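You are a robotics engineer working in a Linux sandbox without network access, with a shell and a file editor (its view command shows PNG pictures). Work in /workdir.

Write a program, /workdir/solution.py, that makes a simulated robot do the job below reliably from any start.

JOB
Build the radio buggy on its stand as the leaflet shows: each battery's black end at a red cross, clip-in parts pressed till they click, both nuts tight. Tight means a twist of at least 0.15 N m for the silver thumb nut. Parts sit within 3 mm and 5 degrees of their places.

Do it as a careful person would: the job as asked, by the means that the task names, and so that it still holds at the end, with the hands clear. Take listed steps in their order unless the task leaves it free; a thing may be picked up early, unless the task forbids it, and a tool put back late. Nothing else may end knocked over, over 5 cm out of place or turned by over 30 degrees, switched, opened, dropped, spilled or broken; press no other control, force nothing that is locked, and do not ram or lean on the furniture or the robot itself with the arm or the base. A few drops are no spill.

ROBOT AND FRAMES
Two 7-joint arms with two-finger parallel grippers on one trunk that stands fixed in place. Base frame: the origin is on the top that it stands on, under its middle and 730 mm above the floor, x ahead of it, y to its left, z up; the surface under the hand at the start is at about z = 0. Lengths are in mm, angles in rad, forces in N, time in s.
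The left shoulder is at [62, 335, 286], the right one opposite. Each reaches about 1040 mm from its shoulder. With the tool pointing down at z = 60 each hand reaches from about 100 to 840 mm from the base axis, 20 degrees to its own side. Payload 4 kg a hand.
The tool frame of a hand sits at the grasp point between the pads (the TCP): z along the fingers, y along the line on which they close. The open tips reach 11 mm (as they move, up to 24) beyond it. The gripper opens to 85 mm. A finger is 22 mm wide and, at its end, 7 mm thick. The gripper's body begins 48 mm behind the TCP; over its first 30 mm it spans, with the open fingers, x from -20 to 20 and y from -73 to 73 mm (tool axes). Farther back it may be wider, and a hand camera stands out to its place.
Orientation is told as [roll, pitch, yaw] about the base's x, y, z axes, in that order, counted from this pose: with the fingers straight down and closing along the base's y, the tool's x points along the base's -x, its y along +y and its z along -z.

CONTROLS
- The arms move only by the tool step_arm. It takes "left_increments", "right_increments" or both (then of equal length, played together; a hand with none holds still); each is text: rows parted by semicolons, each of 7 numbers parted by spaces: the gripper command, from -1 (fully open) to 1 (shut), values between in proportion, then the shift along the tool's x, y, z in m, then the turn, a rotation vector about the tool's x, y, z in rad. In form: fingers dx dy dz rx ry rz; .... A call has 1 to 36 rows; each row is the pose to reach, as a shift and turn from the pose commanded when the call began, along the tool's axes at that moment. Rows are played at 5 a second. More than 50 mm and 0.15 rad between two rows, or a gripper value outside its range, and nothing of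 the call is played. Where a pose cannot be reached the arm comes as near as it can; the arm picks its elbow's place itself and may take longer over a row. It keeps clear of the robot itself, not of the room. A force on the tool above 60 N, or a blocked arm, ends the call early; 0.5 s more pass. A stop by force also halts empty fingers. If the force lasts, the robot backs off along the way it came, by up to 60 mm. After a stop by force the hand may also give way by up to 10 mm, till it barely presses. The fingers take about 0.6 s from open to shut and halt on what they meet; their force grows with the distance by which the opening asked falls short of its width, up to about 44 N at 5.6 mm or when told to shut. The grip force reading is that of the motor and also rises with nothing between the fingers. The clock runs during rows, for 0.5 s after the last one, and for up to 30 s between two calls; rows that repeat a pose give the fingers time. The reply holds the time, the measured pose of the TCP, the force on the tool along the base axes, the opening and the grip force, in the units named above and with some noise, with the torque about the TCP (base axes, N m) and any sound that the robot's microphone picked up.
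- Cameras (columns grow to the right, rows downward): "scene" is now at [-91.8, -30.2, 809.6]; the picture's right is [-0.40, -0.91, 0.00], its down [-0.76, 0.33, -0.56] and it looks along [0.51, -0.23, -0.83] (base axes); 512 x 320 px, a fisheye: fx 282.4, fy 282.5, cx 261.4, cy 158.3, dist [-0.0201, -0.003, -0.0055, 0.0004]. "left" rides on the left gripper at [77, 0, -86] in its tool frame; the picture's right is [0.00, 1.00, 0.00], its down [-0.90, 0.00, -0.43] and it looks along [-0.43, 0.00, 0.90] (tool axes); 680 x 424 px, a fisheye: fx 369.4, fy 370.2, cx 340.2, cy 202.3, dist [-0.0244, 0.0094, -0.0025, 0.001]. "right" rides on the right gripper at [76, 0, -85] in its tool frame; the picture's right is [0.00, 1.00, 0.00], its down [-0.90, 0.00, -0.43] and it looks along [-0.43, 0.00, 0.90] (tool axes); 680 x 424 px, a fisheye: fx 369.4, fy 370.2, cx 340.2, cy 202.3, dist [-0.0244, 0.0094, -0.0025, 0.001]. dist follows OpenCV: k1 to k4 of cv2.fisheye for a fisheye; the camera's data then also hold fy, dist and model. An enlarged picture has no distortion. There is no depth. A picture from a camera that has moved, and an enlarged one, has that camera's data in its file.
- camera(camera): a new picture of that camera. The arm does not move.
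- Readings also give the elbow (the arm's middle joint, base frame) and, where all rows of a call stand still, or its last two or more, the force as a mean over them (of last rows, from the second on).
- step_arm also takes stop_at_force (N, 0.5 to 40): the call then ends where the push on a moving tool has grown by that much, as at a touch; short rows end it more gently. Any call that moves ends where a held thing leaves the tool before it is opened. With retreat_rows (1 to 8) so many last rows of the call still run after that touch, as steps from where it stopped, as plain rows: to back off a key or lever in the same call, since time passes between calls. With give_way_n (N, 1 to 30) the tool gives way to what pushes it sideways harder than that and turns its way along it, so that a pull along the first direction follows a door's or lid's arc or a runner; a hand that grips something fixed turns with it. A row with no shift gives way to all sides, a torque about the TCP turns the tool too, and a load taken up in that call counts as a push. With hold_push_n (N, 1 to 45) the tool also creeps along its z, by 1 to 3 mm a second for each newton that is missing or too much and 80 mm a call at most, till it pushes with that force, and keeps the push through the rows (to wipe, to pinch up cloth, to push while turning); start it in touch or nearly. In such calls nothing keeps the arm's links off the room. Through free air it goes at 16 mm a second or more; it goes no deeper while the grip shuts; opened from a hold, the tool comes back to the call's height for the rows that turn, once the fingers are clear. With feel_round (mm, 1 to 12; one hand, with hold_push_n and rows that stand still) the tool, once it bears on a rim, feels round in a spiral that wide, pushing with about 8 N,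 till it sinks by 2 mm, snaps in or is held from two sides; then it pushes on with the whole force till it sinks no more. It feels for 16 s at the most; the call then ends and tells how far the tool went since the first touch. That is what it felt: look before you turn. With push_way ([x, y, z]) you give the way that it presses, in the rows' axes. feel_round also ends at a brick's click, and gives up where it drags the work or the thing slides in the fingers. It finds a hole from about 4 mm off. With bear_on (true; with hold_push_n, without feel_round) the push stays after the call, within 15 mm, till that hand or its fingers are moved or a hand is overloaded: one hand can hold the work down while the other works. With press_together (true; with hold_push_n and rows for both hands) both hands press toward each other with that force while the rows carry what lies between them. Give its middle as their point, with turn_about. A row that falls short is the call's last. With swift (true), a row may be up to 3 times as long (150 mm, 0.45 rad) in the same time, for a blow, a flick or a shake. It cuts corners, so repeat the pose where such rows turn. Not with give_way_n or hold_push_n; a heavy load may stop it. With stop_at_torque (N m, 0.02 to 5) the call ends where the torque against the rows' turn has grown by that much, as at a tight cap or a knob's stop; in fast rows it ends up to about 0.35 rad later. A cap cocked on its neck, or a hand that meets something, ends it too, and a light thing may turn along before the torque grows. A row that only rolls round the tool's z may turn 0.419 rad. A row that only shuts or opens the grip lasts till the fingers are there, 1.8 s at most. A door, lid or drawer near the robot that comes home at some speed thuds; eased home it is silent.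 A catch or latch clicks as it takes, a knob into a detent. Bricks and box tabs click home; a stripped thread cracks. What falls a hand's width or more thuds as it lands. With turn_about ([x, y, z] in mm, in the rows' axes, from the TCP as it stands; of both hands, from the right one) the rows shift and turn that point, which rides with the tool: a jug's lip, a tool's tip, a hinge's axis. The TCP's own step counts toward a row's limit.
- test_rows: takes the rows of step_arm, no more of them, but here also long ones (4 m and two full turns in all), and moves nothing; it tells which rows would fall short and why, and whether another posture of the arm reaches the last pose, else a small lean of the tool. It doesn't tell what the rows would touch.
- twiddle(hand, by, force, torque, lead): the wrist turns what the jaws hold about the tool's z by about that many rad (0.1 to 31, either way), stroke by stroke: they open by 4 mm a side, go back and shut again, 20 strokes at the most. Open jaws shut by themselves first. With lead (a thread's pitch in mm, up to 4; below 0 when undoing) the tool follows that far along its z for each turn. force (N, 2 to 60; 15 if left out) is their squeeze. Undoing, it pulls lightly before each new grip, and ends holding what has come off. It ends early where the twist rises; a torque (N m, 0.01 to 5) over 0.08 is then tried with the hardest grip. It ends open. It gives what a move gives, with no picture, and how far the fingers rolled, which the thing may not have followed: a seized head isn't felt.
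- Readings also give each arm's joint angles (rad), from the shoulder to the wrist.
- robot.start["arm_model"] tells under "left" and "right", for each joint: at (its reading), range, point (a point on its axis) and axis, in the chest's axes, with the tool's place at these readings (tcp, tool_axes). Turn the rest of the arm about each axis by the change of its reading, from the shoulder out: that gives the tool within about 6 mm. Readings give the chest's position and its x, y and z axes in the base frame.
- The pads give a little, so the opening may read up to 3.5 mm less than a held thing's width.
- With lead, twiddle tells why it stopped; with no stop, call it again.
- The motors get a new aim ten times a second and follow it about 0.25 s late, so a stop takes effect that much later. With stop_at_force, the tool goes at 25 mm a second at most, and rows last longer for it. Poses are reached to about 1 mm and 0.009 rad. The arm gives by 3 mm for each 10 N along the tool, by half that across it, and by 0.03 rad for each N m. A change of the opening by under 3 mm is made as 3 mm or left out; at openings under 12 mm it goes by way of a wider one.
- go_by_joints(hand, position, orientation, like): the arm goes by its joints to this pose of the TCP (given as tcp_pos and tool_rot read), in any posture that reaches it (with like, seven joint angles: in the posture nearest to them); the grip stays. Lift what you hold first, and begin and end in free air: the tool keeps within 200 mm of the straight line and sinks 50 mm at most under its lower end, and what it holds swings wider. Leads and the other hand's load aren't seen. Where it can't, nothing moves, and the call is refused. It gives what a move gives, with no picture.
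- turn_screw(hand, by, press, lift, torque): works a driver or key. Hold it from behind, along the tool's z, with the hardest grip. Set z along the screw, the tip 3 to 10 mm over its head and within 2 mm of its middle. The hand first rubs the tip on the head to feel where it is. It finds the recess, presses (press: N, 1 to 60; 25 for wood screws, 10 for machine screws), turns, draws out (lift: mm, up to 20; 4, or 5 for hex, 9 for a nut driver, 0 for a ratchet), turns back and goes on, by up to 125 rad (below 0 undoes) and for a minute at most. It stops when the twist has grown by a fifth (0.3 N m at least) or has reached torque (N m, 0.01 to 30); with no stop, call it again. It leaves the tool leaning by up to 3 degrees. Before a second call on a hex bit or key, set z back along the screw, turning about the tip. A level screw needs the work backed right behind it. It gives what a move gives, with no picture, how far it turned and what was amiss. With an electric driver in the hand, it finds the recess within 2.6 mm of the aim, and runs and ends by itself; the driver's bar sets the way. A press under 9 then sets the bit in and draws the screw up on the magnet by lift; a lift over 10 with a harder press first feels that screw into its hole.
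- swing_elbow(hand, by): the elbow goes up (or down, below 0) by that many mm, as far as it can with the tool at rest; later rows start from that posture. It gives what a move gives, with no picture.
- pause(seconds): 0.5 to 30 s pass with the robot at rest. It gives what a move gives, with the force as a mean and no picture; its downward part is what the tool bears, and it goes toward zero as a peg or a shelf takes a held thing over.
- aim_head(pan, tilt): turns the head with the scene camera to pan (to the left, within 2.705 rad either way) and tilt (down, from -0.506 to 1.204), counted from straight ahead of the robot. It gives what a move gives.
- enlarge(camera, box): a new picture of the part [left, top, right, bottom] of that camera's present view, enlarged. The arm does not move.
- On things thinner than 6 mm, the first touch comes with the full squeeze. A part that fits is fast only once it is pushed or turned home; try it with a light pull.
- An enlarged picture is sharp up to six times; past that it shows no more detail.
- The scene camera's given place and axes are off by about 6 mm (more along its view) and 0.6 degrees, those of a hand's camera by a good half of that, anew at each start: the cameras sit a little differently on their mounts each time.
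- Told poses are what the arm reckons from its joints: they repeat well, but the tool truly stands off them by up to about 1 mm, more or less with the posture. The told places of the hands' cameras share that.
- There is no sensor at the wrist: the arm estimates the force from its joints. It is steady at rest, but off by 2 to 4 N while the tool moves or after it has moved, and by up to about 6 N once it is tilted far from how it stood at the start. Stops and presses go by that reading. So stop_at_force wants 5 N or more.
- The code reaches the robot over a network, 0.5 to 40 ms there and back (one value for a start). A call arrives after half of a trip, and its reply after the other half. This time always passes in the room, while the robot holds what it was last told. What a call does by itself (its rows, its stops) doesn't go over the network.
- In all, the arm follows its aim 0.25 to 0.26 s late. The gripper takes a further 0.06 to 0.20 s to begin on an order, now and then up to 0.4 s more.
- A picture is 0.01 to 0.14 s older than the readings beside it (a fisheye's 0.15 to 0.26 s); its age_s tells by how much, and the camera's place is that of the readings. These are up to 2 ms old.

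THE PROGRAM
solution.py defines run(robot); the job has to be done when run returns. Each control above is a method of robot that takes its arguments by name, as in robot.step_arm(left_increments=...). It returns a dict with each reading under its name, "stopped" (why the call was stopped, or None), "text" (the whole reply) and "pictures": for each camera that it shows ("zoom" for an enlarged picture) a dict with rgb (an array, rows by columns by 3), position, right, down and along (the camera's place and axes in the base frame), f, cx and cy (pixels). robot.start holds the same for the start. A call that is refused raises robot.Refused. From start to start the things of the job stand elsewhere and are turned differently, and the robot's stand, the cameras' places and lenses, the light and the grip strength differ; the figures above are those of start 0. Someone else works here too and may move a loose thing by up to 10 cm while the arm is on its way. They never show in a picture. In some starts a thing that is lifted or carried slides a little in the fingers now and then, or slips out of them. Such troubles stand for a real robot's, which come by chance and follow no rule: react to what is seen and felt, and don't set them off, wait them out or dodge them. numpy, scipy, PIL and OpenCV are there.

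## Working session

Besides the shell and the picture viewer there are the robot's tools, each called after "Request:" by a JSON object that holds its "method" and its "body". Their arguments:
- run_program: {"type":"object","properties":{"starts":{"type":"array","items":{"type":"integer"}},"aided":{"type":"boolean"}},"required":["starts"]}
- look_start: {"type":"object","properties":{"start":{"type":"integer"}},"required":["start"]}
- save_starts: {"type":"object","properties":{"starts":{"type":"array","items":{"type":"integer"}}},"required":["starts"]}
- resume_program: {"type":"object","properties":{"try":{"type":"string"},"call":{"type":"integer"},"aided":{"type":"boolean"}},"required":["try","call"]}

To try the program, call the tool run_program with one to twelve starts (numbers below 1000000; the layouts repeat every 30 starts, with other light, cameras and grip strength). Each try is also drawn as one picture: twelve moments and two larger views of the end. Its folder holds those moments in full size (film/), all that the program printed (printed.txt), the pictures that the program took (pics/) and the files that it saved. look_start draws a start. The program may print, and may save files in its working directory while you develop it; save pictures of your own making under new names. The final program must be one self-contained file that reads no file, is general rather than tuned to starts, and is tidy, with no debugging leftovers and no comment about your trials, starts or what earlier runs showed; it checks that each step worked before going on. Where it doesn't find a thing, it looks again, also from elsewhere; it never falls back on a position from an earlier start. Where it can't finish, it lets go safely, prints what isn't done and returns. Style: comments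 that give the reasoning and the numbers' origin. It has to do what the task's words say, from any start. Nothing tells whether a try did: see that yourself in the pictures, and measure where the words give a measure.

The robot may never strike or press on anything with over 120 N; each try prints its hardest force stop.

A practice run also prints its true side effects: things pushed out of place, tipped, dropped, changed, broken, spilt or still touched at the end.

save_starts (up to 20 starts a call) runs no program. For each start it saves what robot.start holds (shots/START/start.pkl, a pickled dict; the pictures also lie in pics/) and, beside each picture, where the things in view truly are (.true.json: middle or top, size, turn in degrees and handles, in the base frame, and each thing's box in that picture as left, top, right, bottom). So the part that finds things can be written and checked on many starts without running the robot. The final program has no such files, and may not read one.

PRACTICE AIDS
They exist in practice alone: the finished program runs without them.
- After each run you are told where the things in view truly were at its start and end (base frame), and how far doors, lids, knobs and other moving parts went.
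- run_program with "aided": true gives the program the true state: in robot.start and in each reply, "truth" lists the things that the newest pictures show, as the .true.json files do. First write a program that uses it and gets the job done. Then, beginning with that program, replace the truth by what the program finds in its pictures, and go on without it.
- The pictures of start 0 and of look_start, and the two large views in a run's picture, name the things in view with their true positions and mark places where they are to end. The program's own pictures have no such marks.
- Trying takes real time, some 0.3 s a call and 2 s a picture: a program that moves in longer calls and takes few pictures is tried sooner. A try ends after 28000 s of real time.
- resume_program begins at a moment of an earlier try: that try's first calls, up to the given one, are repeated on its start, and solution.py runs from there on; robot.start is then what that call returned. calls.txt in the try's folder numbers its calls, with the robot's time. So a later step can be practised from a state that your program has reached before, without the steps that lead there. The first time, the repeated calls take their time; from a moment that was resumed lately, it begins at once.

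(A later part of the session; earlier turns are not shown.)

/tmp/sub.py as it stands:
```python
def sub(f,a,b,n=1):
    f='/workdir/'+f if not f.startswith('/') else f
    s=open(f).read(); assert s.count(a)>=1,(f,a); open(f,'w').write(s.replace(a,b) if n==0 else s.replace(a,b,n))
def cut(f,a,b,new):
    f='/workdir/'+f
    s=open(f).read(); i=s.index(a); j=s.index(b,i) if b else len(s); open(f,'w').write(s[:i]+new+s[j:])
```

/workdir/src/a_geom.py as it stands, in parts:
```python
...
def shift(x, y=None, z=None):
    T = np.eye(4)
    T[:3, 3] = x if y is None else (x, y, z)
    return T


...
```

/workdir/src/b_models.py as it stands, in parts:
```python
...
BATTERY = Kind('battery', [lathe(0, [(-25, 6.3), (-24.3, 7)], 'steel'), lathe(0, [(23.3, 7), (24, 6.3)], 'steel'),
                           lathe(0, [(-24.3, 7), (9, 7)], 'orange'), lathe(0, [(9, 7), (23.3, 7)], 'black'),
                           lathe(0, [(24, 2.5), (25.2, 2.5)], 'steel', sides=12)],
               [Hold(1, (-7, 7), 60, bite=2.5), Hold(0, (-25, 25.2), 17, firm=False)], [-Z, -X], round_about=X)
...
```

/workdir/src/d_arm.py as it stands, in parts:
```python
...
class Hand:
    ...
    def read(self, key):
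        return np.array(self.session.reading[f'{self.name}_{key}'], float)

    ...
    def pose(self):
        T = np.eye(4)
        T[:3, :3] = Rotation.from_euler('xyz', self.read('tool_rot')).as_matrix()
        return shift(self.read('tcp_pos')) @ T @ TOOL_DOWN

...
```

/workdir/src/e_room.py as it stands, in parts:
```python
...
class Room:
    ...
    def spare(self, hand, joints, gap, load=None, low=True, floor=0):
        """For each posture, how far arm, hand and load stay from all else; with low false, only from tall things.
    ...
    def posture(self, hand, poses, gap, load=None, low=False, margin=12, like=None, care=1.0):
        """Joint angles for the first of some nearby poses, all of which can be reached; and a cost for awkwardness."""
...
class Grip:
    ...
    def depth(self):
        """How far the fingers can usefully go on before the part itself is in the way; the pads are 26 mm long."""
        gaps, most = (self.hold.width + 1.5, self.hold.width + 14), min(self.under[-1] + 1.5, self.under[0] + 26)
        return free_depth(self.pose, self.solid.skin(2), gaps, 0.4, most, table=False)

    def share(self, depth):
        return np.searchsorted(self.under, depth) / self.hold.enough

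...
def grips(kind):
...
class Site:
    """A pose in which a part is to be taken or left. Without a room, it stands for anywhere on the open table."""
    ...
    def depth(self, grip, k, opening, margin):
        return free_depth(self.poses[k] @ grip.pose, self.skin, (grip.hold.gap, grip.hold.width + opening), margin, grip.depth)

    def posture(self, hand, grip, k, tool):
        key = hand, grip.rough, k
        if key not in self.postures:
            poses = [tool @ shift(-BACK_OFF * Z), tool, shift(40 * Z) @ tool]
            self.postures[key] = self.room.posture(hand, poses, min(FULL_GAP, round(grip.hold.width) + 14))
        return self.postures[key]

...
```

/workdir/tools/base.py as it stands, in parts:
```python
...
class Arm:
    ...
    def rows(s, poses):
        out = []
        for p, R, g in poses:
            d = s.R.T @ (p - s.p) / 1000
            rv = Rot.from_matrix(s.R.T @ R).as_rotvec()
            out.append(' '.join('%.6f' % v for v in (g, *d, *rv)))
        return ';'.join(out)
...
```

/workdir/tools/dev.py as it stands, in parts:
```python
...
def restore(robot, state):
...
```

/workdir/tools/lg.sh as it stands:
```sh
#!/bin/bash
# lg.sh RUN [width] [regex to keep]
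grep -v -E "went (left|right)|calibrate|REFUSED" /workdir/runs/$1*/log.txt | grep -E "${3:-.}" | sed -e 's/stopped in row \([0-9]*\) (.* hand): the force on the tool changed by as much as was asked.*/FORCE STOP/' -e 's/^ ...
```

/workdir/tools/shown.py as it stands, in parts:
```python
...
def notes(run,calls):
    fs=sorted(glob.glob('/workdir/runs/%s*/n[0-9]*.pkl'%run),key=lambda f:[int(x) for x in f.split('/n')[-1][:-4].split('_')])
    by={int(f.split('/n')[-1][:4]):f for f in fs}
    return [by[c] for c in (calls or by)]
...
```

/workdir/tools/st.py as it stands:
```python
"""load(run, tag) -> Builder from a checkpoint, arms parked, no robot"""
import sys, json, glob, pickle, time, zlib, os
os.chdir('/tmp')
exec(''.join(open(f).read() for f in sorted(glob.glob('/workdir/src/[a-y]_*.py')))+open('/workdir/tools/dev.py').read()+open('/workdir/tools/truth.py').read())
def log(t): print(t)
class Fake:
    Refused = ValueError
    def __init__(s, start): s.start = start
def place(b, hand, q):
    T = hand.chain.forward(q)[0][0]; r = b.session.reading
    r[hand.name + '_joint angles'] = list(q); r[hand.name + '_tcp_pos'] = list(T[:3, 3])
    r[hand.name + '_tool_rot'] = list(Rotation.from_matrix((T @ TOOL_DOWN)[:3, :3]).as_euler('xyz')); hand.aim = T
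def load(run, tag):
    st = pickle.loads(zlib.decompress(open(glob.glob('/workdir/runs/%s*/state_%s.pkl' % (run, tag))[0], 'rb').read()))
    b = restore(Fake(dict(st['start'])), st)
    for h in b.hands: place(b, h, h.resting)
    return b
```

```bash
cd /workdir; grep -H DROPS runs/040*/log.txt; tools/sm.py 040 | cut -c1-170
```

```text
runs/040_start3/log.txt:DROPS {5: 1, 6: 1, 7: 1, 9: 1, 12: 1}
runs/040_start30/log.txt:DROPS {5: 1, 6: 1, 7: 1, 9: 1, 13: 1}
runs/040_start36/log.txt:DROPS {5: 1, 6: 1, 7: 1, 8: 1, 11: 1}
runs/040_start5/log.txt:DROPS {5: 1, 6: 1, 7: 1, 8: 1, 13: 1}
== 040_start3
 s- 93 settle nut(175,504,8)-0.08 [50.6 159.42 -9.88]
 s- 104 settle nut(137,584,8)-0.14 [-140.79 111.03 -11.63]
 s- 117 settle nut(162,-625,9)0.15 [-2.78 -6.01 -5.03]
 s- 123 settle nut(144,-637,18)0.21 [24.15 -5.34 -28.02]
 s- 133 settle nut(122,-684,19)0.31 [8.76 -18.05 -23.03]
 s- 139 settle nut(132,-681,17)0.32 [-26.32 -17.71 44.54]
 s- 147 settle nut(151,-631,9)0.13 [-3.39 -12.13 0.38]
 s- 153 settle nut(95,-764,16)0.34 [25.3 -6.73 -100.1]
 s- 163 settle nut(302,585,10)0.10 [3.31 2.31 1.49]
 s- 169 settle nut(313,567,11)0.05 [-93.95 -89.12 85.8]
 s- 183 settle battery(96,-713,17)0.24 [9.43 -24.5 51.11]
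 s- 190 settle battery(148,-664,22)0.12 [71.09 -78.32 89.58]
 s- 210 settle body(251,-243,16)0.87 [-0.04 -0.2 -0.14]
 s- 210 settle battery(230,-257,9)0.33 [-17.41 -71.98 84.13]
 s- 226 settle body(251,-243,15)0.87 [-0.12 0.24 0.13]
 s- 226 settle battery(254,-220,10)0.38 [-1.01 -7.08 4.93]
 s- REFUSED go_by_joints it found no way there; nothing moved {'hand': 'left', 'position': array([28.61, 517.04, 302.91]), 'orientation': array([-0.75, 0.51, 2.62]), 'lik
 s0 253 <go_by_joints> stopped (left hand): the held thing left the tool; the commanded pose is now the measured one
 s0 253 TROUBLE motor stopped (left hand): the held thing left the tool; the commanded pose is now the measured one
 s0 261 settle level motor(344,296,7)0.98
 s0 278 <step_arm> heard: pop
 s3 362 TROUBLE front axle the thumb nut was in the way
 s5 416 settle level battery(414,272,17)0.83
 s5 435 TROUBLE battery it has slipped out
 s5 445 settle level battery(202,135,6)0.82
 s6 TROUBLE GIVEN UP battery no finger can get at the battery
 s7 TROUBLE GIVEN UP battery no finger can get at the battery
 s9 523 TROUBLE receiver it has slipped out
 s9 541 settle receiver(289,-2,55)0.83 [0.54 90.86 -54.79]
 s9 541 plan receiver right 42.99 False 0.08 0.26 2
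 s9 557 plan receiver left 6.62 False 1.05 0.52 2
 s9 REFUSED go_by_joints it found no way there; nothing moved {'hand': 'left', 'position': array([402.8 , -94.35, 111.3]), 'orientation': array([-0.57, 0.02, 0.58]), 'lik
 s9 REFUSED go_by_joints it found no way there; nothing moved {'hand': 'left', 'position': array([439.47, 4.57, 172.61]), 'orientation': array([0.02, -0.52, 0.26]), 'like
 s9 600 <go_by_joints> stopped (left hand): the held thing left the tool; the commanded pose is now the measured one
 s9 600 TROUBLE receiver stopped (left hand): the held thing left the tool; the commanded pose is now the measured one
 s9 608 settle level receiver(494,12,8)0.99
 s9 608 plan receiver left 2.36 False 0.01 0.00 0
 s9 616 TROUBLE receiver the fingers missed it
 s9 625 settle level receiver(489,82,8)0.96
 s10 665 in hand [0.46 0.74 0.92 0.92] [0.07 -0.08 6.09] [-0.03 -0.8 -0.11]
 s12 752 TROUBLE thumb nut it has slipped out
 s12 772 settle nut(356,-50,9)0.41 [106.73 -141.21 12.24]
 s12 781 settle nut(333,-43,80)0.91 [-0.65 -0.71 97.42]
 s12 789 settle nut(333,-42,81)0.91 [1.15 0.61 -117.84]
 s13 846 settle level aerial(450,-245,56)0.87
 s14 879 settle wing(443,-353,16)0.81 [19.07 -7.45 -0.07]
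 s14 879 plan wing right 4.03 False 0.13 0.02 1
 s14 907 <go_by_joints> heard: thud | stopped (left hand): the held thing left the tool; the commanded pose is now the measured one
 s14 907 TROUBLE wing stopped (left hand): the held thing left the tool; the commanded pose is now the measured one
 s14 918 settle level wing(293,-157,12)0.89
  CHECKPOINT 15 call 943 cpu 956 mem 620 | built
== 040_start30
 s0 68 plan motor left 5.58 False 0.01 0.00 1
 s3 181 TROUBLE front axle the receiver was in the way
 s3 203 TROUBLE front axle the bumper was in the way
 s3 217 in hand [0.75 0.76 0.79 0.81] [-0.25 0.16 2.08] [-0.06 3.42 -0.12]
 s5 273 TROUBLE battery it has slipped out
 s5 287 settle battery(309,-180,48)0.87 [12.21 -67.72 -7.28]
 s6 320 settle level battery(453,119,16)0.89
 s6 333 TROUBLE battery it has slipped out
 s6 342 settle level battery(409,-153,7)0.86
 s7 386 TROUBLE battery it has slipped out
 s7 399 settle battery(303,-193,42)0.87 [14.29 17.25 -1.56]
 s7 404 TROUBLE battery there was no way to grip it
 s7 413 settle battery(300,-194,42)0.89 [-86.43 -46.35 6.31]
 s7 421 TROUBLE battery there was no way to grip it
 s7 431 settle battery(311,-192,43)0.86 [3.21 3.84 -0.36]
 s7 436 TROUBLE battery there was no way to grip it
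 s7 445 settle battery(312,-192,43)0.88 [-2.14 -1.57 -0.44]
 s9 513 TROUBLE receiver it has slipped out
 s9 522 settle level receiver(297,-197,44)0.88
 s9 527 TROUBLE receiver there was no way to grip it
 s9 540 settle receiver(290,-198,44)0.90 [-0.77 3.3 179.83]
 s9 545 TROUBLE receiver there was no way to grip it
 s9 555 settle receiver(287,-193,45)0.89 [-2.02 -1.54 -0.05]
 s9 560 TROUBLE receiver there was no way to grip it
 s9 569 settle receiver(299,-196,44)0.89 [-1.37 -0.69 0.25]
 s9 569 plan receiver left 48.52 False 0.03 0.00 0
 s9 587 plan receiver right 43.56 False 0.79 0.79 0
 s9 603 in hand [0.87 0.88 0.89 0.99] [1.86 0.02 5.11] [0.14 14.39 -0.22]
 s9 607 plan receiver right 4.49 False 0.52 1.05 0
 s9 613 approach 0.99 8.41 0.00 12.89
 s13 787 settle level aerial(450,-444,57)0.84
 s13 801 TROUBLE aerial it has slipped out
 s13 817 settle aerial(393,-134,5)0.60 [-4.77 3.12 0.27]
 s13 827 settle aerial(394,-133,5)0.69 [3.13 -1.2 -0.03]
 s14 859 settle wing(509,-514,11)0.77 [-1.07 0.34 -0.06]
 s14 872 in hand [0.39 0.63 0.69 0.64] [0.04 0.35 0.81] [0.23 -5.3 -0.17]
 s14 878 down True [-0.11 0.25 17.29] [-1. 1.6 1.7]
 s14 882 down True [0.55 0.05 16.1] [-0.7 1.1 2.]
 s14 883 felt round [1.95 5.05 8.6] [0.9 0.2 0.6]
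 s14 887 down True [0.4 0.19 16.93] [-1.5 0.9 1.]
 s14 888 felt round [3.2 4.69 9.03] [-1. 0.6 0.9]
 s14 888 TROUBLE wing it does not go into its place
 s14 908 settle wing(510,-503,14)0.83 [-10.32 0.09 -92.28]
 s14 912 settle level wing(510,-503,15)0.87
 s14 932 felt round [0.5 0.31 -1.71] [-0.7 0. 2.]
  CHECKPOINT 15 call 937 cpu 1098 mem 556 | built
== 040_start36
 s- 72 settle body(122,-520,16)0.87 [-0.04 0.23 -0.]
 s- 72 settle receiver(113,-475,9)0.10 [3.18 -1.02 0.51]
 s0 79 plan motor right 5.32 False 0.02 0.00 1
 s0 REFUSED go_by_joints it found no way there; nothing moved {'hand': 'right', 'position': array([307.58, -98.18, 89.6]), 'orientation': array([-0.01, -0.53, 1.58]), 'li
 s1 148 TROUBLE rear axle the axle clamp was in the way
 s3 223 TROUBLE front axle the thumb nut was in the way
 s5 291 TROUBLE battery it has slipped out
 s5 305 settle battery(291,-193,45)0.92 [10.22 22.72 2.23]
 s6 337 settle level battery(439,92,17)0.88
 s6 352 TROUBLE battery it has slipped out
 s6 365 settle battery(455,-196,7)0.95 [66.57 -93.29 -75.41]
 s6 369 settle level battery(455,-196,5)0.89
 s7 416 TROUBLE battery it has slipped out
 s7 428 settle battery(292,-186,45)0.94 [-16.37 -52.56 -7.13]
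 s8 475 TROUBLE bumper it has slipped out
 s8 485 settle bumper(293,-222,67)0.87 [-35.13 -12.98 -135.]
 s8 489 settle level bumper(293,-222,67)0.92
 s11 580 TROUBLE thumb nut it has slipped out
 s11 588 settle level nut(213,-230,14)0.88
 s12 663 approach 0.54 5.16 0.00 18.39
 s12 668 TROUBLE thumb nut the fingers missed it
 s12 679 settle nut(127,-117,13)0.79 [-141.82 -110.37 -0.99]
 s12 679 plan thumb nut left 6.67 False 1.04 0.52 1
 s12 REFUSED go_by_joints it found no way there; nothing moved {'hand': 'left', 'position': array([305.56, -84.74, 171.39]), 'orientation': array([-0.61, 0.08, 0.59]), 'l
 s12 REFUSED go_by_joints it found no way there; nothing moved {'hand': 'left', 'position': array([308.24, 87.68, 213.07]), 'orientation': array([-0. , -0.53, 0.27]), 'li
 s13 765 settle level aerial(451,-445,57)0.90
 s13 779 down True [0. 0.26 7.94] [0.2 -0.5 0.7]
 s13 783 down True [-0.24 0.2 8.29] [0.5 -1.4 1.5]
 s13 784 felt round [1.46 -0.1 0.39] [1. -1.4 3.1]
 s13 788 buggy 0.54 [0.32 -0.58 -0.35] 0.14
 s13 788 placed 0.64 [0.31 2.18 0.2] 0.86 0
 s13 788 TROUBLE aerial it is not in its place
 s13 806 settle aerial(324,-73,113)0.68 [0.68 0.59 -12.99]
 s14 824 in hand [0.66 0.84 0.91 0.91] [0.19 0.56 -0.4] [0.32 -5.76 -0.21]
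 s14 828 down True [0.33 0.29 10.59] [1.2 -2.8 2.9]
 s14 832 down True [0.14 -0.52 11.64] [0.7 -2.9 2.1]
 s14 833 felt round [1.24 0.88 -2.06] [-1.4 -3.1 1.7]
  CHECKPOINT 15 call 838 cpu 676 mem 473 | built
== 040_start5
 s0 71 plan motor left 6.75 False 0.00 0.00 1
 s3 188 TROUBLE front axle the thumb nut was in the way
 s4 242 felt round [-0.16 1.3 1.08] [0.2 -2.7 -1.]
 s5 267 TROUBLE battery it has slipped out
 s5 279 settle battery(285,-181,46)0.95 [16.43 -14.22 -2.22]
 s6 311 settle level battery(427,119,17)0.90
 s6 325 TROUBLE battery it has slipped out
 s6 335 settle level battery(395,-115,6)0.91
 s7 380 TROUBLE battery it has slipped out
 s7 393 settle battery(315,-152,45)0.96 [-16.37 -2.78 0.32]
 s7 398 TROUBLE battery there was no way to grip it
 s7 407 settle battery(310,-141,44)0.94 [-8.31 -81.86 10.58]
 s7 412 TROUBLE battery there was no way to grip it
 s7 417 settle level battery(311,-141,46)0.87
 s7 422 TROUBLE battery there was no way to grip it
 s7 427 settle level battery(310,-141,45)0.89
 s7 432 TROUBLE battery there was no way to grip it
 s7 437 settle level battery(310,-141,44)0.89
 s7 442 TROUBLE battery there was no way to grip it
 s7 447 settle level battery(310,-141,44)0.93
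 s7 452 TROUBLE battery there was no way to grip it
 s7 457 settle level battery(309,-142,43)0.96
 s7 462 TROUBLE battery there was no way to grip it
 s7 467 settle level battery(312,-141,41)0.92
 s7 468 placed 0.67 [-0.22 -0.04 -0.31] 0.72 4.00
 s8 491 TROUBLE bumper it has slipped out
 s8 503 settle bumper(334,-298,7)0.83 [144.53 -106.31 -12.18]
 s8 503 plan bumper right 6.26 False 0.66 1.05 1
 s8 541 in hand [0.26 0.3 0.44 0.41] [-0.45 0.21 -0.05] [0.04 -4.37 0.07]
 s8 541 TROUBLE bumper it cannot be made out between the fingers
 s8 555 settle level bumper(303,110,12)0.98
 s13 746 settle level aerial(451,-444,57)0.88
 s13 760 TROUBLE aerial it has slipped out
 s13 770 settle aerial(308,-121,29)0.26 [-107.78 -89.64 109.99]
 s13 778 settle aerial(323,-227,33)-0.12 [68.13 57.45 -72.91]
 s13 796 settle wing(476,-588,11)0.88 [0.35 -0.49 -0.09]
 s13 796 settle aerial(475,-557,-12)-0.49 [-60.24 92.59 103.32]
 s13 815 settle aerial(164,-835,10)0.15 [-68.35 95.17 126.96]
 s13 822 settle wing(476,-587,12)0.83 [-0.41 0.19 -0.21]
 s13 822 settle aerial(486,-547,-11)-0.70 [-40.53 88.51 79.83]
 s13 832 settle aerial(123,-874,10)0.13 [-32.2 102.26 76.23]
 s13 847 settle aerial(324,-102,37)-0.10 [115.92 -44.93 -9.17]
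 s13 880 settle aerial(331,-154,43)0.49 [-74.17 25.27 37.05]
 s13 886 settle aerial(316,-91,40)0.11 [-20.21 65.92 21.82]
 s13 911 settle wing(475,-587,11)0.90 [0.08 0.06 -0.15]
 s13 911 settle aerial(495,-572,-9)-0.37 [-100.46 63.27 102.64]
 s13 926 settle aerial(155,-835,14)0.14 [85.67 29.49 -82.62]
 s13 941 settle aerial(154,-835,20)0.14 [25.18 64.59 -52.21]
 s13 958 settle aerial(328,-133,33)0.31 [93.68 55.29 -59.77]
 s13 983 settle aerial(302,-132,47)0.13 [16.2 86.01 -80.95]
 s13 989 settle aerial(358,-115,38)0.87 [-50.84 2.08 167.68]
 s13 993 settle level aerial(358,-115,38)0.87
 s13 1014 down True [0.22 0.63 8.03] [2.2 1.6 3.2]
 s13 1020 down True [0.5 -0.2 8.37] [1.6 2.7 3.9]
 s13 1021 felt round [2.7 -1.9 -5.03] [2.9 1.1 3.6]
 s14 1037 settle wing(475,-588,11)0.88 [0.44 -0.42 0.07]
  CHECKPOINT 15 call 1059 cpu 1451 mem 579 | built
```

```bash
cd /workdir && tools/lg.sh 040_start3/ 230 2>/dev/null | head -5; grep -v -E "went (left|right)|calibrate|study" runs/040_start3/log.txt | sed -e 's/  */ /g' | cut -c1-260 | awk '$1<100 || ($1>455 && $1<480)' | head -50
```

```text
 7 1.1 room (array([ -78, -900]), array([732, 645])) (array([306.93, 60.65, 31.91]), np.float64(-90.0)) (array([436.76, 309.62, 0.07]), np.float64(180.0)) (array([ 445.68, -177.54, 0.26]), np.float64(-180.0)) (array([518.95, 74.94, 0. ]), np.float64(-3.0))
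 16 23.5 room (array([ -78, -900]), array([732, 645])) (array([307. , 60.91, 31.89]), np.float64(-90.0)) (array([436.46, 309.22, 0.05]), np.float64(-0.0)) (array([ 446.51, -179.15, 0.05]), np.float64(-180.0)) (array([523.83, 75.11, 0. ]), np.float64(-0.0))
 29 61.7 mount 4 [-0.01 0.53 -4.55] [0.1 0.49 0.15] [310.08 50.31 31.89] [ 0.02 -0.13 -89.87]
 43 97.9 mount 4 [ 2.27 4.91 -2.83] [ 0.19 -0.1 -0.06] [310.45 50.37 32.01] [ 0.02 -0.13 -90.05]
 47 110.0 rack [439.89 300.02 -0. ] 0.37
 50 117.7 rack [ 450.71 -244.76 -0.01] 0.67
 54 127.7 crosses [(0.31, 0.01), (0.44, 0.01), (0.33, 0.01)]
 56 128.9 search [295.45 59.46 0. ] 920 bumper(135,-26,7)0.99 rear(174,179,23)0.82 nut(384,-81,14)0.97
 60 162.9 search [ 295.45 -240.54 0. ] 821 body(252,-243,16)0.89 nut(385,-80,14)0.94 aerial(451,-244,57)0.86
 63 184.4 search [355.45 329.46 0. ] 720 axle(344,448,11)0.87 front(287,373,23)0.84 battery(414,272,16)0.88 motor(286,290,7)0.85
 65 206.2 search [ 55.45 209.46 0. ] 674 front(173,179,23)0.84
 70 231.7 search [ 55.45 -180.54 0. ] 630
 73 236.6 search [ 565.45 -300.54 0. ] 551 receiver(512,-261,8)0.97 wing(440,-357,11)0.61 aerial(449,-245,57)0.89
 76 258.5 search [595.45 449.46 0. ] 484 battery(619,309,6)0.89 battery(526,398,7)0.88
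 78 270.7 search [ 85.45 449.46 0. ] 417 cover(130,426,14)0.78
 93 321.1 settle nut(175,504,8)-0.08 [ 50.6 159.42 -9.88]
 456 1416.8 in hand [0.85 0.94 0.94 0.88] [-0.39 0.26 -0.09] [ 0. -0.08 0. ]
 460 1434.6 in hand [0.92 0.92 0.92 0.91] [0. 0. 0.] [0. 0. 0.]
 460 1434.6 buggy 0.89 [ 0.27 -0.36 0.39] -0.12
 460 1434.6 line up [ 0.26 0.32 19.23] [0.13 0.04 0.02]
 462 1437.9 down False [0.06 0.32 5.53] [-0.4 0.8 -0.5]
 466 1441.4 buggy 0.86 [ 0.54 -0.12 0.43] 0.02
 466 1441.4 placed 0.96 [-0.4 0.23 0.59] 0.96 4.00
 469 1446.3 <step_arm> heard: snap | stopped in row 8 (right hand): the force on the tool changed by as much as was asked; the commanded pose now lies on the row's line, as far along as the tool got
 470 1448.8 pressed 27 [ 0.92 0.59 -0.82] [-2.5 -5.3 28. ]
 472 1449.9 buggy 0.90 [ 0.33 -0.3 0.57] -0.09
 472 1449.9 placed 0.97 [-0.17 -0.28 -0.9 ] 0.96 0
 477 1463.9 inspect battery battery(619,310,6)0.90
```

View /workdir/runs/040_start3/film.png

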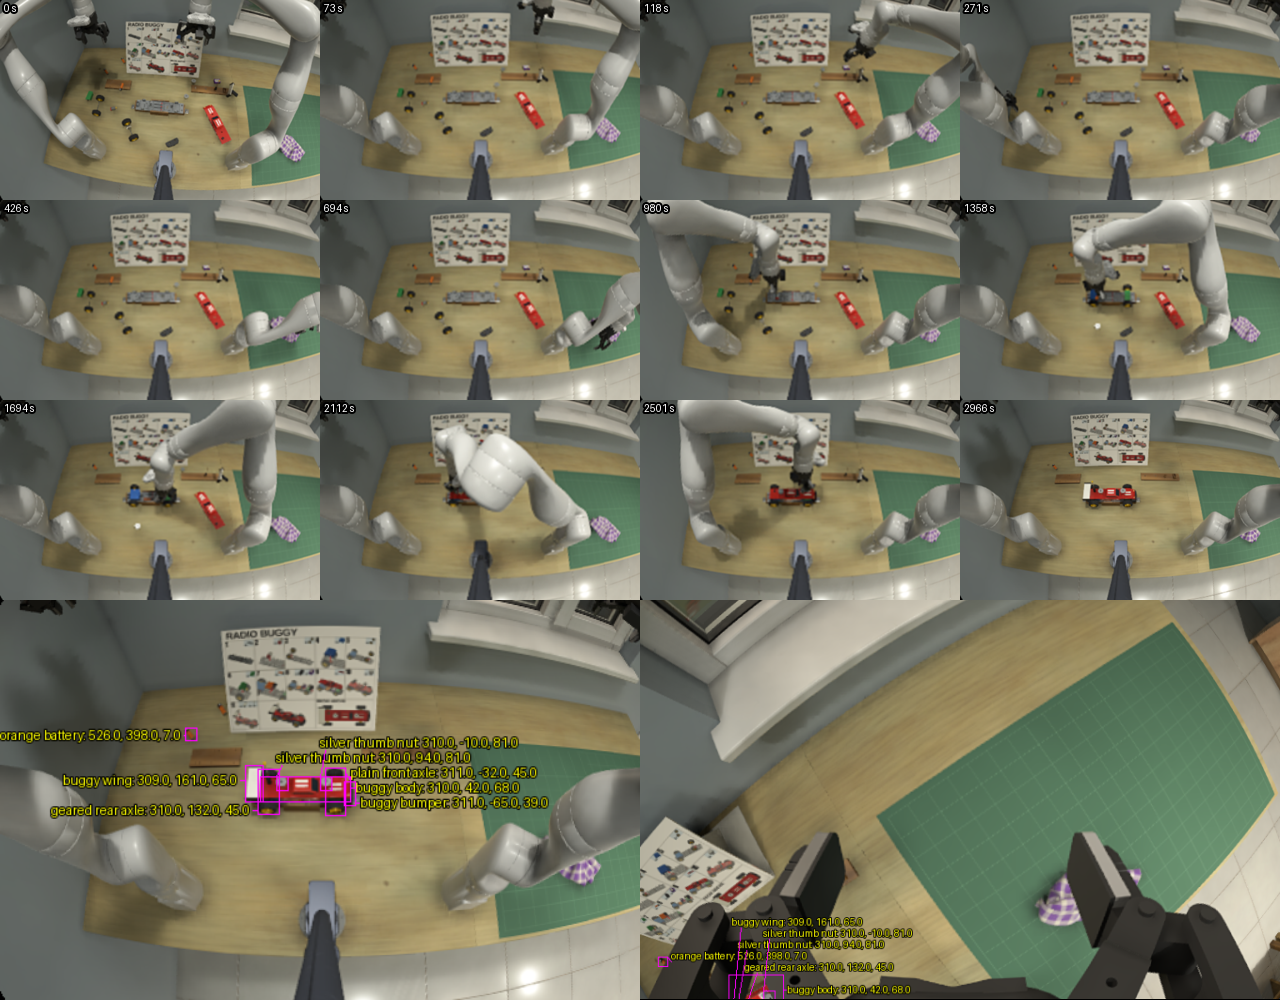

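```bash
cd /workdir && cat > /tmp/t3.py <<'E'
exec(open('/workdir/tools/st.py').read())
b=load('040_start3/../040_start3',6) if 0 else None
st = pickle.loads(zlib.decompress(open('/workdir/runs/040_start3/state_6.pkl','rb').read()))
b = restore(Fake(dict(st['start'])), st)
for h in b.hands: place(b, h, h.resting)
room=b.room; print([t.pose[:3,3] for t in room.furniture], room.table)
part=min((p for p in room.parts if p.kind is BATTERY),key=lambda p:np.linalg.norm(p.middle-(619,310,7))); print(part.middle, part.pose)
site=Site(room,part,part.pose); hand=b.hands[0]
seen=set(); rows=[]
for g in grips(BATTERY):
    if g.off_middle>1.5 or g.hold.axis!=1: continue
    leans=site.leans(g)
    for k in np.argsort(leans)[:7]:
        if leans[k]>0.9: continue
        d=site.depth(g,k,7,1.5); tool=site.poses[k]@g.pose@shift(d*Z)
        poses=[tool@shift(-55*Z),tool,shift(40*Z)@tool]
        j,c=room.posture(hand,poses,28,margin=-100)
        sp=room.spare(hand,np.array([j]),28,low=False)[0] if j is not None else None
        rows.append((leans[k],tool[:3,2].round(2),tool[:3,0].round(1),round(d,1),round(g.share(d),2),round(g.share(d+2.5),2),sp,c))
for r in sorted(rows,key=lambda r:r[0]):
    if r[6] is not None and r[6]>-5: print(*r)
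E
OMP_NUM_THREADS=1 python3 /tmp/t3.py | cut -c1-150 | head -60; python3 tools/shown.py 040_start3/ 477 73 60 2>&1 | tail -1
```

```text
[array([0., 0., 0.]), array([527.28,  64.57,   0.  ]), array([  3.45, -10.54,   0.  ]), array([  3.45, -10.54,   0.  ]), array([  3.45, -10.54,   0.  
[619.93 309.12   6.95] [[  0.84  -0.55   0.   619.85]
 [  0.55   0.84   0.   309.06]
 [ -0.    -0.     1.     6.95]
 [  0.     0.     0.     1.  ]]
0.26196507597337176 [ 0.14 -0.22 -0.97] [ 0.8  0.5 -0. ] 3.0 0.0 1.05 6.602484513553577 2.0280964930146523
0.26196507597337176 [ 0.14 -0.22 -0.97] [ 0.8  0.5 -0. ] 3.0 0.0 1.05 7.702045144159456 1.9547962243344046
0.26196507597337176 [ 0.14 -0.22 -0.97] [-0.8 -0.5  0. ] 3.0 0.0 1.05 7.5417633056640625 2.199224650065104
0.26196507597337176 [ 0.14 -0.22 -0.97] [-0.8 -0.5  0. ] 3.0 0.0 1.05 6.440404016355217 2.2725600103840704
0.2619650759733722 [ 0.14 -0.22 -0.97] [-0.8 -0.5  0. ] 3.0 0.35 1.05 7.5417633056640625 2.199224650065104
0.2619650759733722 [ 0.14 -0.22 -0.97] [-0.8 -0.5  0. ] 3.0 0.35 1.05 6.440404016355217 2.272560010384097
0.2619650759733722 [ 0.14 -0.22 -0.97] [ 0.8  0.5 -0. ] 3.0 0.35 1.05 6.60248451355352 2.0280964930146563
0.2619650759733722 [ 0.14 -0.22 -0.97] [ 0.8  0.5 -0. ] 3.0 0.35 1.05 7.702045144159001 1.9547962243343933
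0.36535735641764105 [ 0.35 -0.07 -0.93] [0.8 0.6 0.2] 6.1 0.0 0.3 -3.9387364387512207 3.2229240938766317
0.36535735641764105 [ 0.35 -0.07 -0.93] [0.8 0.6 0.2] 6.6 0.0 0.28 -0.8269362449645996 3.149930419921875
0.36535735641764105 [ 0.35 -0.07 -0.93] [-0.8 -0.6 -0.2] 6.6 0.0 0.28 -4.771296603077246 3.143294024246157
0.3653573564176414 [ 0.35 -0.07 -0.93] [-0.8 -0.6 -0.2] 6.6 0.02 0.3 -4.7622833251953125 3.142696940104167
0.3653573564176414 [ 0.35 -0.07 -0.93] [0.8 0.6 0.2] 6.1 0.02 0.3 -3.9509291648864746 3.2223132248497928
0.3653573564176414 [ 0.35 -0.07 -0.93] [0.8 0.6 0.2] 6.6 0.02 0.3 -0.8391474485397339 3.149345412088218
0.37105205420152576 [-0.08 -0.35 -0.93] [ 0.8  0.5 -0.3] 6.0 0.0 0.28 8.354453992170875 1.20970617059005
0.37105205420152576 [-0.08 -0.35 -0.93] [ 0.8  0.5 -0.3] 5.4 0.0 0.27 6.62152099609375 1.22523193359375
0.37105205420152576 [-0.08 -0.35 -0.93] [-0.8 -0.5  0.3] 5.4 0.0 0.27 27.480616944937367 1.3698565673828125
0.37105205420152576 [-0.08 -0.35 -0.93] [-0.8 -0.5  0.3] 6.0 0.0 0.28 26.335702476552 1.4460911306370416
0.37105205420152637 [-0.08 -0.35 -0.93] [-0.8 -0.5  0.3] 5.5 0.0 0.28 27.471705687385736 1.3704496256510414
0.37105205420152637 [-0.08 -0.35 -0.93] [-0.8 -0.5  0.3] 6.0 0.0 0.28 26.32679175308931 1.446684451588566
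0.37105205420152637 [-0.08 -0.35 -0.93] [ 0.8  0.5 -0.3] 6.0 0.0 0.28 8.367941767904313 1.2102974559729318
0.37105205420152637 [-0.08 -0.35 -0.93] [ 0.8  0.5 -0.3] 5.5 0.0 0.28 6.635009765625 1.2243326822916667
0.5237487966696568 [ 0.27 -0.42 -0.87] [-0.8 -0.5  0. ] -1.8 0.0 0.0 38.075905648334924 0.6693589894753397
0.5237487966696568 [ 0.27 -0.42 -0.87] [-0.8 -0.5  0. ] -1.8 0.0 0.0 36.97520765289096 0.7427347819010417
0.5237487966696568 [ 0.27 -0.42 -0.87] [ 0.8  0.5 -0. ] -1.8 0.0 0.0 36.81132776462715 0.7536600748697917
0.5237487966696568 [ 0.27 -0.42 -0.87] [ 0.8  0.5 -0. ] -1.8 0.0 0.0 37.912025852993736 0.6802843281795958
0.5237487966696575 [ 0.27 -0.42 -0.87] [ 0.8  0.5 -0. ] -1.9 0.0 0.0 36.81132776462704 0.7536600748697917
0.5237487966696575 [ 0.27 -0.42 -0.87] [ 0.8  0.5 -0. ] -1.9 0.0 0.0 37.91202585299379 0.6802843281796034
0.5237487966696575 [ 0.27 -0.42 -0.87] [-0.8 -0.5  0. ] -1.9 0.0 0.0 38.075905648334924 0.6693589894753548
0.5237487966696575 [ 0.27 -0.42 -0.87] [-0.8 -0.5  0. ] -1.9 0.0 0.0 36.97520765289073 0.7427347819010417
0.5763468761488862 [ 0.54  0.08 -0.84] [-0.7 -0.6 -0.5] 9.4 0.0 0.17 1.1266322135925293 3.431262054443359
0.5763468761488862 [ 0.54  0.08 -0.84] [-0.7 -0.6 -0.5] 8.2 0.0 0.13 2.8601152896881104 3.3161024475097656
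0.5763468761488862 [ 0.54  0.08 -0.84] [0.7 0.6 0.5] 8.2 0.0 0.13 -1.5142136812210083 3.3758485666910807
0.5763468761488862 [ 0.54  0.08 -0.84] [0.7 0.6 0.5] 9.4 0.0 0.17 1.1618444919586182 3.4723599497477213
0.5763468761488865 [ 0.54  0.08 -0.84] [0.7 0.6 0.5] 8.2 0.0 0.13 -1.4881356954574585 3.374115422566732
0.5763468761488865 [ 0.54  0.08 -0.84] [0.7 0.6 0.5] 9.3 0.0 0.15 1.187911033630371 3.4706283315022786
0.5763468761488865 [ 0.54  0.08 -0.84] [-0.7 -0.6 -0.5] 9.3 0.0 0.15 1.1526988744735718 3.4295304361979166
0.5763468761488865 [ 0.54  0.08 -0.84] [-0.7 -0.6 -0.5] 8.2 0.0 0.13 2.886181592941284 3.314370829264323
0.578161612774943 [ 0.48 -0.26 -0.84] [-0.7 -0.6 -0.2] 1.6 0.0 0.0 21.304916381835938 1.4858088656049455
0.578161612774943 [ 0.48 -0.26 -0.84] [-0.7 -0.6 -0.2] 1.1 0.0 0.0 20.161834716796875 1.5567771631277156
0.578161612774943 [ 0.48 -0.26 -0.84] [0.7 0.6 0.2] 1.1 0.0 0.0 19.96964179783737 1.5686044439325444
0.578161612774943 [ 0.48 -0.26 -0.84] [0.7 0.6 0.2] 1.6 0.0 0.0 21.112720870286523 1.4976353201621317
0.5781616127749437 [ 0.48 -0.26 -0.84] [0.7 0.6 0.2] 1.0 0.0 0.0 19.96074509967434 1.5691562102135868
0.5781616127749437 [ 0.48 -0.26 -0.84] [0.7 0.6 0.2] 1.6 0.0 0.0 21.10382415574128 1.4981881059843256
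0.5781616127749437 [ 0.48 -0.26 -0.84] [-0.7 -0.6 -0.2] 1.6 0.0 0.0 21.2960205078125 1.4863617364677628
0.5781616127749437 [ 0.48 -0.26 -0.84] [-0.7 -0.6 -0.2] 1.0 0.0 0.0 20.152938842773438 1.5573289924957454
0.581901695547539 [ 0.05 -0.55 -0.84] [-0.9 -0.4  0.2] 0.4 0.0 0.0 50.276569212410436 0.5844307454427083
0.581901695547539 [ 0.05 -0.55 -0.84] [-0.9 -0.4  0.2] 1.0 0.0 0.0 49.13619880390871 0.6605699503695321
0.581901695547539 [ 0.05 -0.55 -0.84] [ 0.9  0.4 -0.2] 1.0 0.0 0.0 32.72624567453818 0.5124898274739583
0.581901695547539 [ 0.05 -0.55 -0.84] [ 0.9  0.4 -0.2] 0.4 0.0 0.0 30.99547351076319 0.4363888130466459
0.5819016955475395 [ 0.05 -0.55 -0.84] [ 0.9  0.4 -0.2] 0.9 0.0 0.0 32.71277487184216 0.5118977491899689
0.5819016955475395 [ 0.05 -0.55 -0.84] [ 0.9  0.4 -0.2] 0.4 0.0 0.0 30.982002741678116 0.4357961018880208
0.5819016955475395 [ 0.05 -0.55 -0.84] [-0.9 -0.4  0.2] 0.4 0.0 0.0 50.2854444567713 0.5838376871744791
0.5819016955475395 [ 0.05 -0.55 -0.84] [-0.9 -0.4  0.2] 0.9 0.0 0.0 49.14507480476777 0.6599770100911458
0.7198343595234187 [ 0.65 -0.09 -0.75] [-0.6 -0.7 -0.4] 3.8 0.0 0.0 14.42172622680664 2.1697759408613666
KeyError: 477
```

```bash
cd /workdir && python3 - <<'E'
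exec(open('/tmp/sub.py').read())
sub('tools/shown.py',"fs=sorted(glob.glob('/workdir/runs/%s*/n[0-9]*.pkl'%run),","fs=sorted(glob.glob('/workdir/runs/%s/n[0-9]*.pkl'%run) or glob.glob('/workdir/runs/%s*/n[0-9]*.pkl'%run),")
sub('tools/st.py',"glob.glob('/workdir/runs/%s*/state_%s.pkl' % (run, tag))[0]","sorted(glob.glob('/workdir/runs/%s*/state_%s.pkl' % (run, tag)))[0]")
sub('tools/lg.sh','/workdir/runs/$1*/log.txt','$(ls /workdir/runs/$1/log.txt 2>/dev/null || ls /workdir/runs/$1*/log.txt)')
E
tools/lg.sh 040_start3 150 "search|parts" | sed -n 9,45p | cut -c1-150; python3 tools/shown.py 040_start3 56 60 73 477
```

```text
111 search [235.45 -480.54 0.] 325
125 search [535.45 -630.54 0.] 221
127 search [25.45 -540.54 0.] 166
141 search [265.45 -750.54 0.] 93
157 search [325.45 539.46 0.] 81 front(287,373,23)0.79 axle(344,448,12)0.81
171 search [445.45 149.46 0.] 78 motor(287,288,7)0.89
174 search [415.45 -120.54 0.] 75 receiver(513,-261,8)0.97 nut(385,-80,14)1.00 nut(488,-120,14)0.93
177 search [25.45 -810.54 0.] 48
192 search [565.45 -810.54 0.] 21
196 search [-4.55 269.46 0.] 20
200 search [655.45 -450.54 0.] 13
202 search [415.45 -420.54 0.] 8 receiver(514,-260,8)0.99 wing(443,-352,11)0.59
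204 search [115.45 -390.54 0.] 7
215 search [115.45 269.46 0.] 6 cover(130,423,15)0.78 rear(175,179,23)0.76 motor(286,289,7)0.92
220 search [115.45 -270.54 0.] 5
233 search [-4.55 389.46 0.] 4 cover(130,425,15)0.75
240 search [385.45 -870.54 0.] 0
240 parts 14
257 search [295.45 269.46 0.] 922 axle(344,448,11)0.87 front(287,373,23)0.78 battery(414,272,16)0.89 motor(344,295,7)0.84
441 search [265.45 89.46 0.] 928 bumper(134,-26,7)0.98 nut(159,108,14)0.95 battery(200,134,6)0.86
527 search [295.45 -0.54 0.] 918 receiver(288,-4,43)0.56
604 search [355.45 29.46 0.] 936 receiver(493,12,8)0.98
756 search [325.45 -30.54 0.] 926 nut(334,-43,78)0.86
760 search [325.45 -30.54 0.] 928
914 search [325.45 -150.54 0.] 935 wing(293,-158,11)0.91
```

View /workdir/view/a.png

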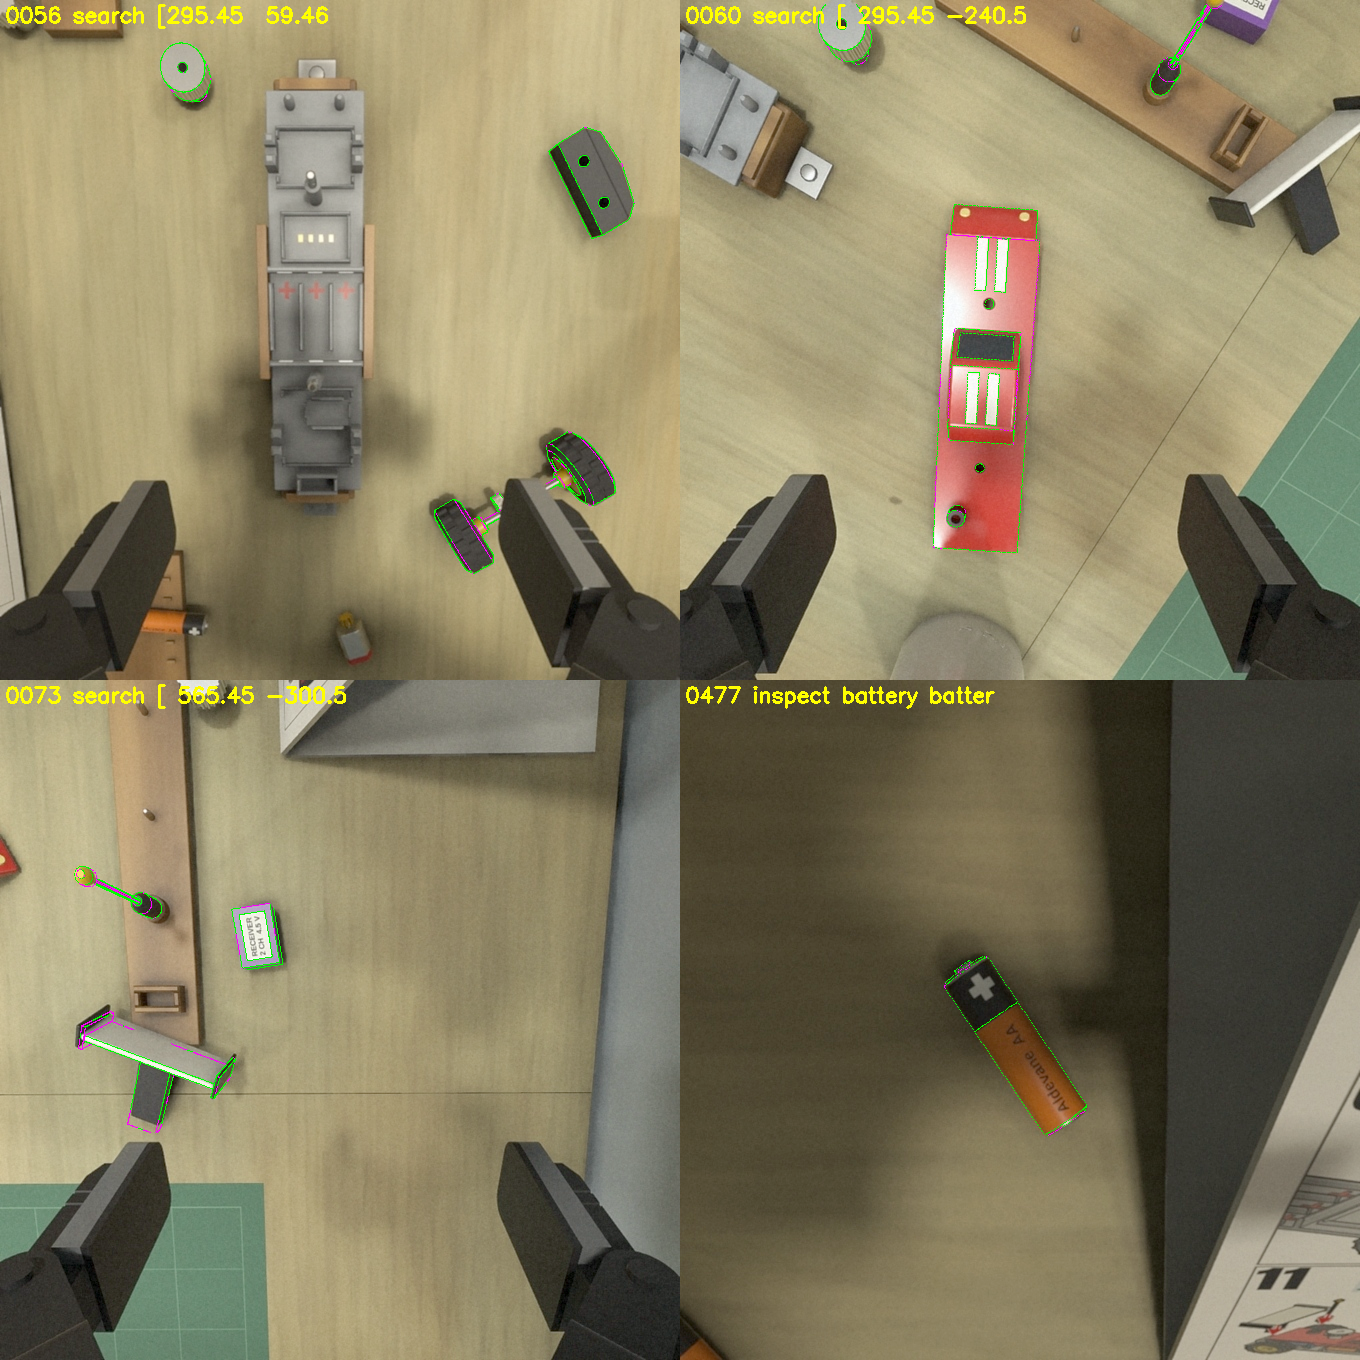

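```bash
cd /workdir && tools/lg.sh 040_start30 150 | awk '$1>=855 && $1<=937' | grep -v study; tools/lg.sh 040_start36 150 | awk '$1>=812 && $1<=840'| grep -v study; python3 tools/shown.py 040_start30 865 870 872 876 880 885 2>&1 | tail -1
```

```text
859 settle wing(509,-514,11)0.77 [-1.07 0.34 -0.06]
859 plan wing right 1.52 True 0.50 0.78 1
862 approach 0.88 0.38 0.01 1.25
865 grasp False 19.90 20 [0.12 -0.58 -0.46] [-0.1 -2.5 3.]
867 in hand [0.76 0.86 0.86 0.73] [-0.28 0.3 -0.13] [0.08 0.44 -0.15]
872 in hand [0.39 0.63 0.69 0.64] [0.04 0.35 0.81] [0.23 -5.3 -0.17]
872 buggy 0.60 [1.45 -0.67 -0.41] 0.04
872 line up [1.28 -2.5 43.08] [-5.26 0.08 -0.2]
874 in hand [0.7 0.69 0.74 0.77] [-1.79 -0.24 1.57] [-0.01 0.05 0.02]
874 buggy 0.62 [0.06 -1.05 -0.02] -0.08
874 line up [-0.62 -3.33 39.7] [0.08 0.09 -0.04]
876 in hand [0.69 0.69 0.7 0.64] [0. 0. 0.] [-0. -0. -0.]
876 buggy 0.61 [0.62 -0.66 -0.33] 0.13
876 line up [-0.21 0.55 40.19] [0.03 0.06 -0.25]
878 <step_arm> FORCE STOP
878 down True [-0.11 0.25 17.29] [-1. 1.6 1.7]
880 in hand [0.71 0.72 0.7 0.81] [0. 0. 0.] [0. -0. -0.]
880 buggy 0.61 [-0.48 -0.54 0.58] -0.30
880 line up [0.15 -0.95 42.1] [-0.16 0.23 0.18]
882 <step_arm> FORCE STOP
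882 down True [0.55 0.05 16.1] [-0.7 1.1 2.]
883 <step_arm> the right tool went since the first touch: [1.6, 4.9, -7.3] | stopped in row 6 (right hand): it sank and bears again, or is held from t
883 felt round [1.95 5.05 8.6] [0.9 0.2 0.6]
885 in hand [0.71 0.72 0.72 0.18] [0. 0. 0.] [-0. 0. -0.]
885 buggy 0.61 [-0.3 -1.01 0.24] -0.21
885 line up [1.2 -0.41 42.63] [0.2 -0.27 -0.02]
887 <step_arm> FORCE STOP
887 down True [0.4 0.19 16.93] [-1.5 0.9 1.]
888 <step_arm> the right tool went since the first touch: [3.1, 4.4, -7.5] | stopped in row 6 (right hand): it sank and bears again, or is held from t
888 felt round [3.2 4.69 9.03] [-1. 0.6 0.9]
888 TROUBLE wing it does not go into its place
894 <step_arm> FORCE STOP
899 inspect wing
901 search [505.81 -531.15 0.] 730
908 settle wing(510,-503,14)0.83 [-10.32 0.09 -92.28]
910 inspect wing wing(510,-503,14)0.87
912 settle level wing(510,-503,15)0.87
912 plan wing right 1.47 True 0.45 0.78 1
915 approach 0.77 1.35 0.01 2.15
918 grasp False 19.90 20 [-0.17 0.4 0.02] [0.8 -0.3 2.8]
920 in hand [0.47 0.79 0.79 0.79] [-0.68 0.04 -0.73] [-0.13 0.17 -0.19]
925 in hand [0.4 0.93 0.93 0.93] [1.14 0.09 0.94] [-0.08 -0.18 0.12]
925 buggy 0.72 [0.69 -0.43 -0.66] -0.02
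925 line up [0.24 -0.53 44.1] [0.32 0.21 -0.18]
927 <step_arm> FORCE STOP
927 down True [0.24 -0.33 5.6] [-0.1 -0.3 1.9]
929 in hand [0.93 0.93 0.93 0.93] [0. 0. 0.] [0. 0. 0.]
929 buggy 0.75 [-0.2 -1.12 0.29] -0.05
929 line up [0.8 -0.19 42.89] [0.44 -0.1 -0.03]
931 <step_arm> FORCE STOP
931 down True [0.2 -0.69 4.79] [1.2 -2.1 1.6]
932 <step_arm> the right tool went since the first touch: [0.2, 1.2, -6.0] | heard: snap | stopped in row 6 (right hand): it sank and bears again, or 
932 felt round [0.5 0.31 -1.71] [-0.7 0. 2.]
936 buggy 0.68 [-0.77 -0.98 0.13] 0.03
936 placed 0.82 [0.51 0.13 -0.56] 0.81 0
814 approach 0.79 0.31 0.01 1.53
817 grasp False 20.00 20 [-0.5 0.5 0.43] [0.7 -3.1 0.6]
819 in hand [0.88 0.9 0.89 0.95] [0. 0. 0.] [0. -0. 0.]
824 in hand [0.66 0.84 0.91 0.91] [0.19 0.56 -0.4] [0.32 -5.76 -0.21]
824 buggy 0.65 [-0.58 -0.17 0.33] -0.06
824 line up [0.3 -3.37 43.34] [-5.56 0.63 -0.12]
826 in hand [0.9 0.91 0.91 0.91] [0. 0. 0.] [-0. -0. 0.]
826 buggy 0.56 [-0.75 -0.63 0.89] -0.18
826 line up [0.73 -0.01 38.89] [-0.3 -0. 0.18]
828 <step_arm> FORCE STOP
828 down True [0.33 0.29 10.59] [1.2 -2.8 2.9]
830 in hand [0.9 0.91 0.89 0.9] [0. 0. 0.] [-0. -0. -0.]
830 buggy 0.66 [-0.21 0.02 0.4] 0.49
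830 line up [1.04 -0.42 43.34] [0.35 0.01 -0.42]
832 <step_arm> FORCE STOP
832 down True [0.14 -0.52 11.64] [0.7 -2.9 2.1]
833 <step_arm> the right tool went since the first touch: [1.2, 1.2, -13.7] | heard: snap | stopped in row 6 (right hand): it sank and bears again, or
833 felt round [1.24 0.88 -2.06] [-1.4 -3.1 1.7]
837 buggy 0.64 [-0.74 -1.19 -0.08] -0.50
837 placed 0.92 [1.13 -0.03 0.12] 0.92 0
KeyError: 865
```

```bash
cd /workdir && python3 tools/shown.py 040_start30 867 872 880 925
```

```text
(no output)
```

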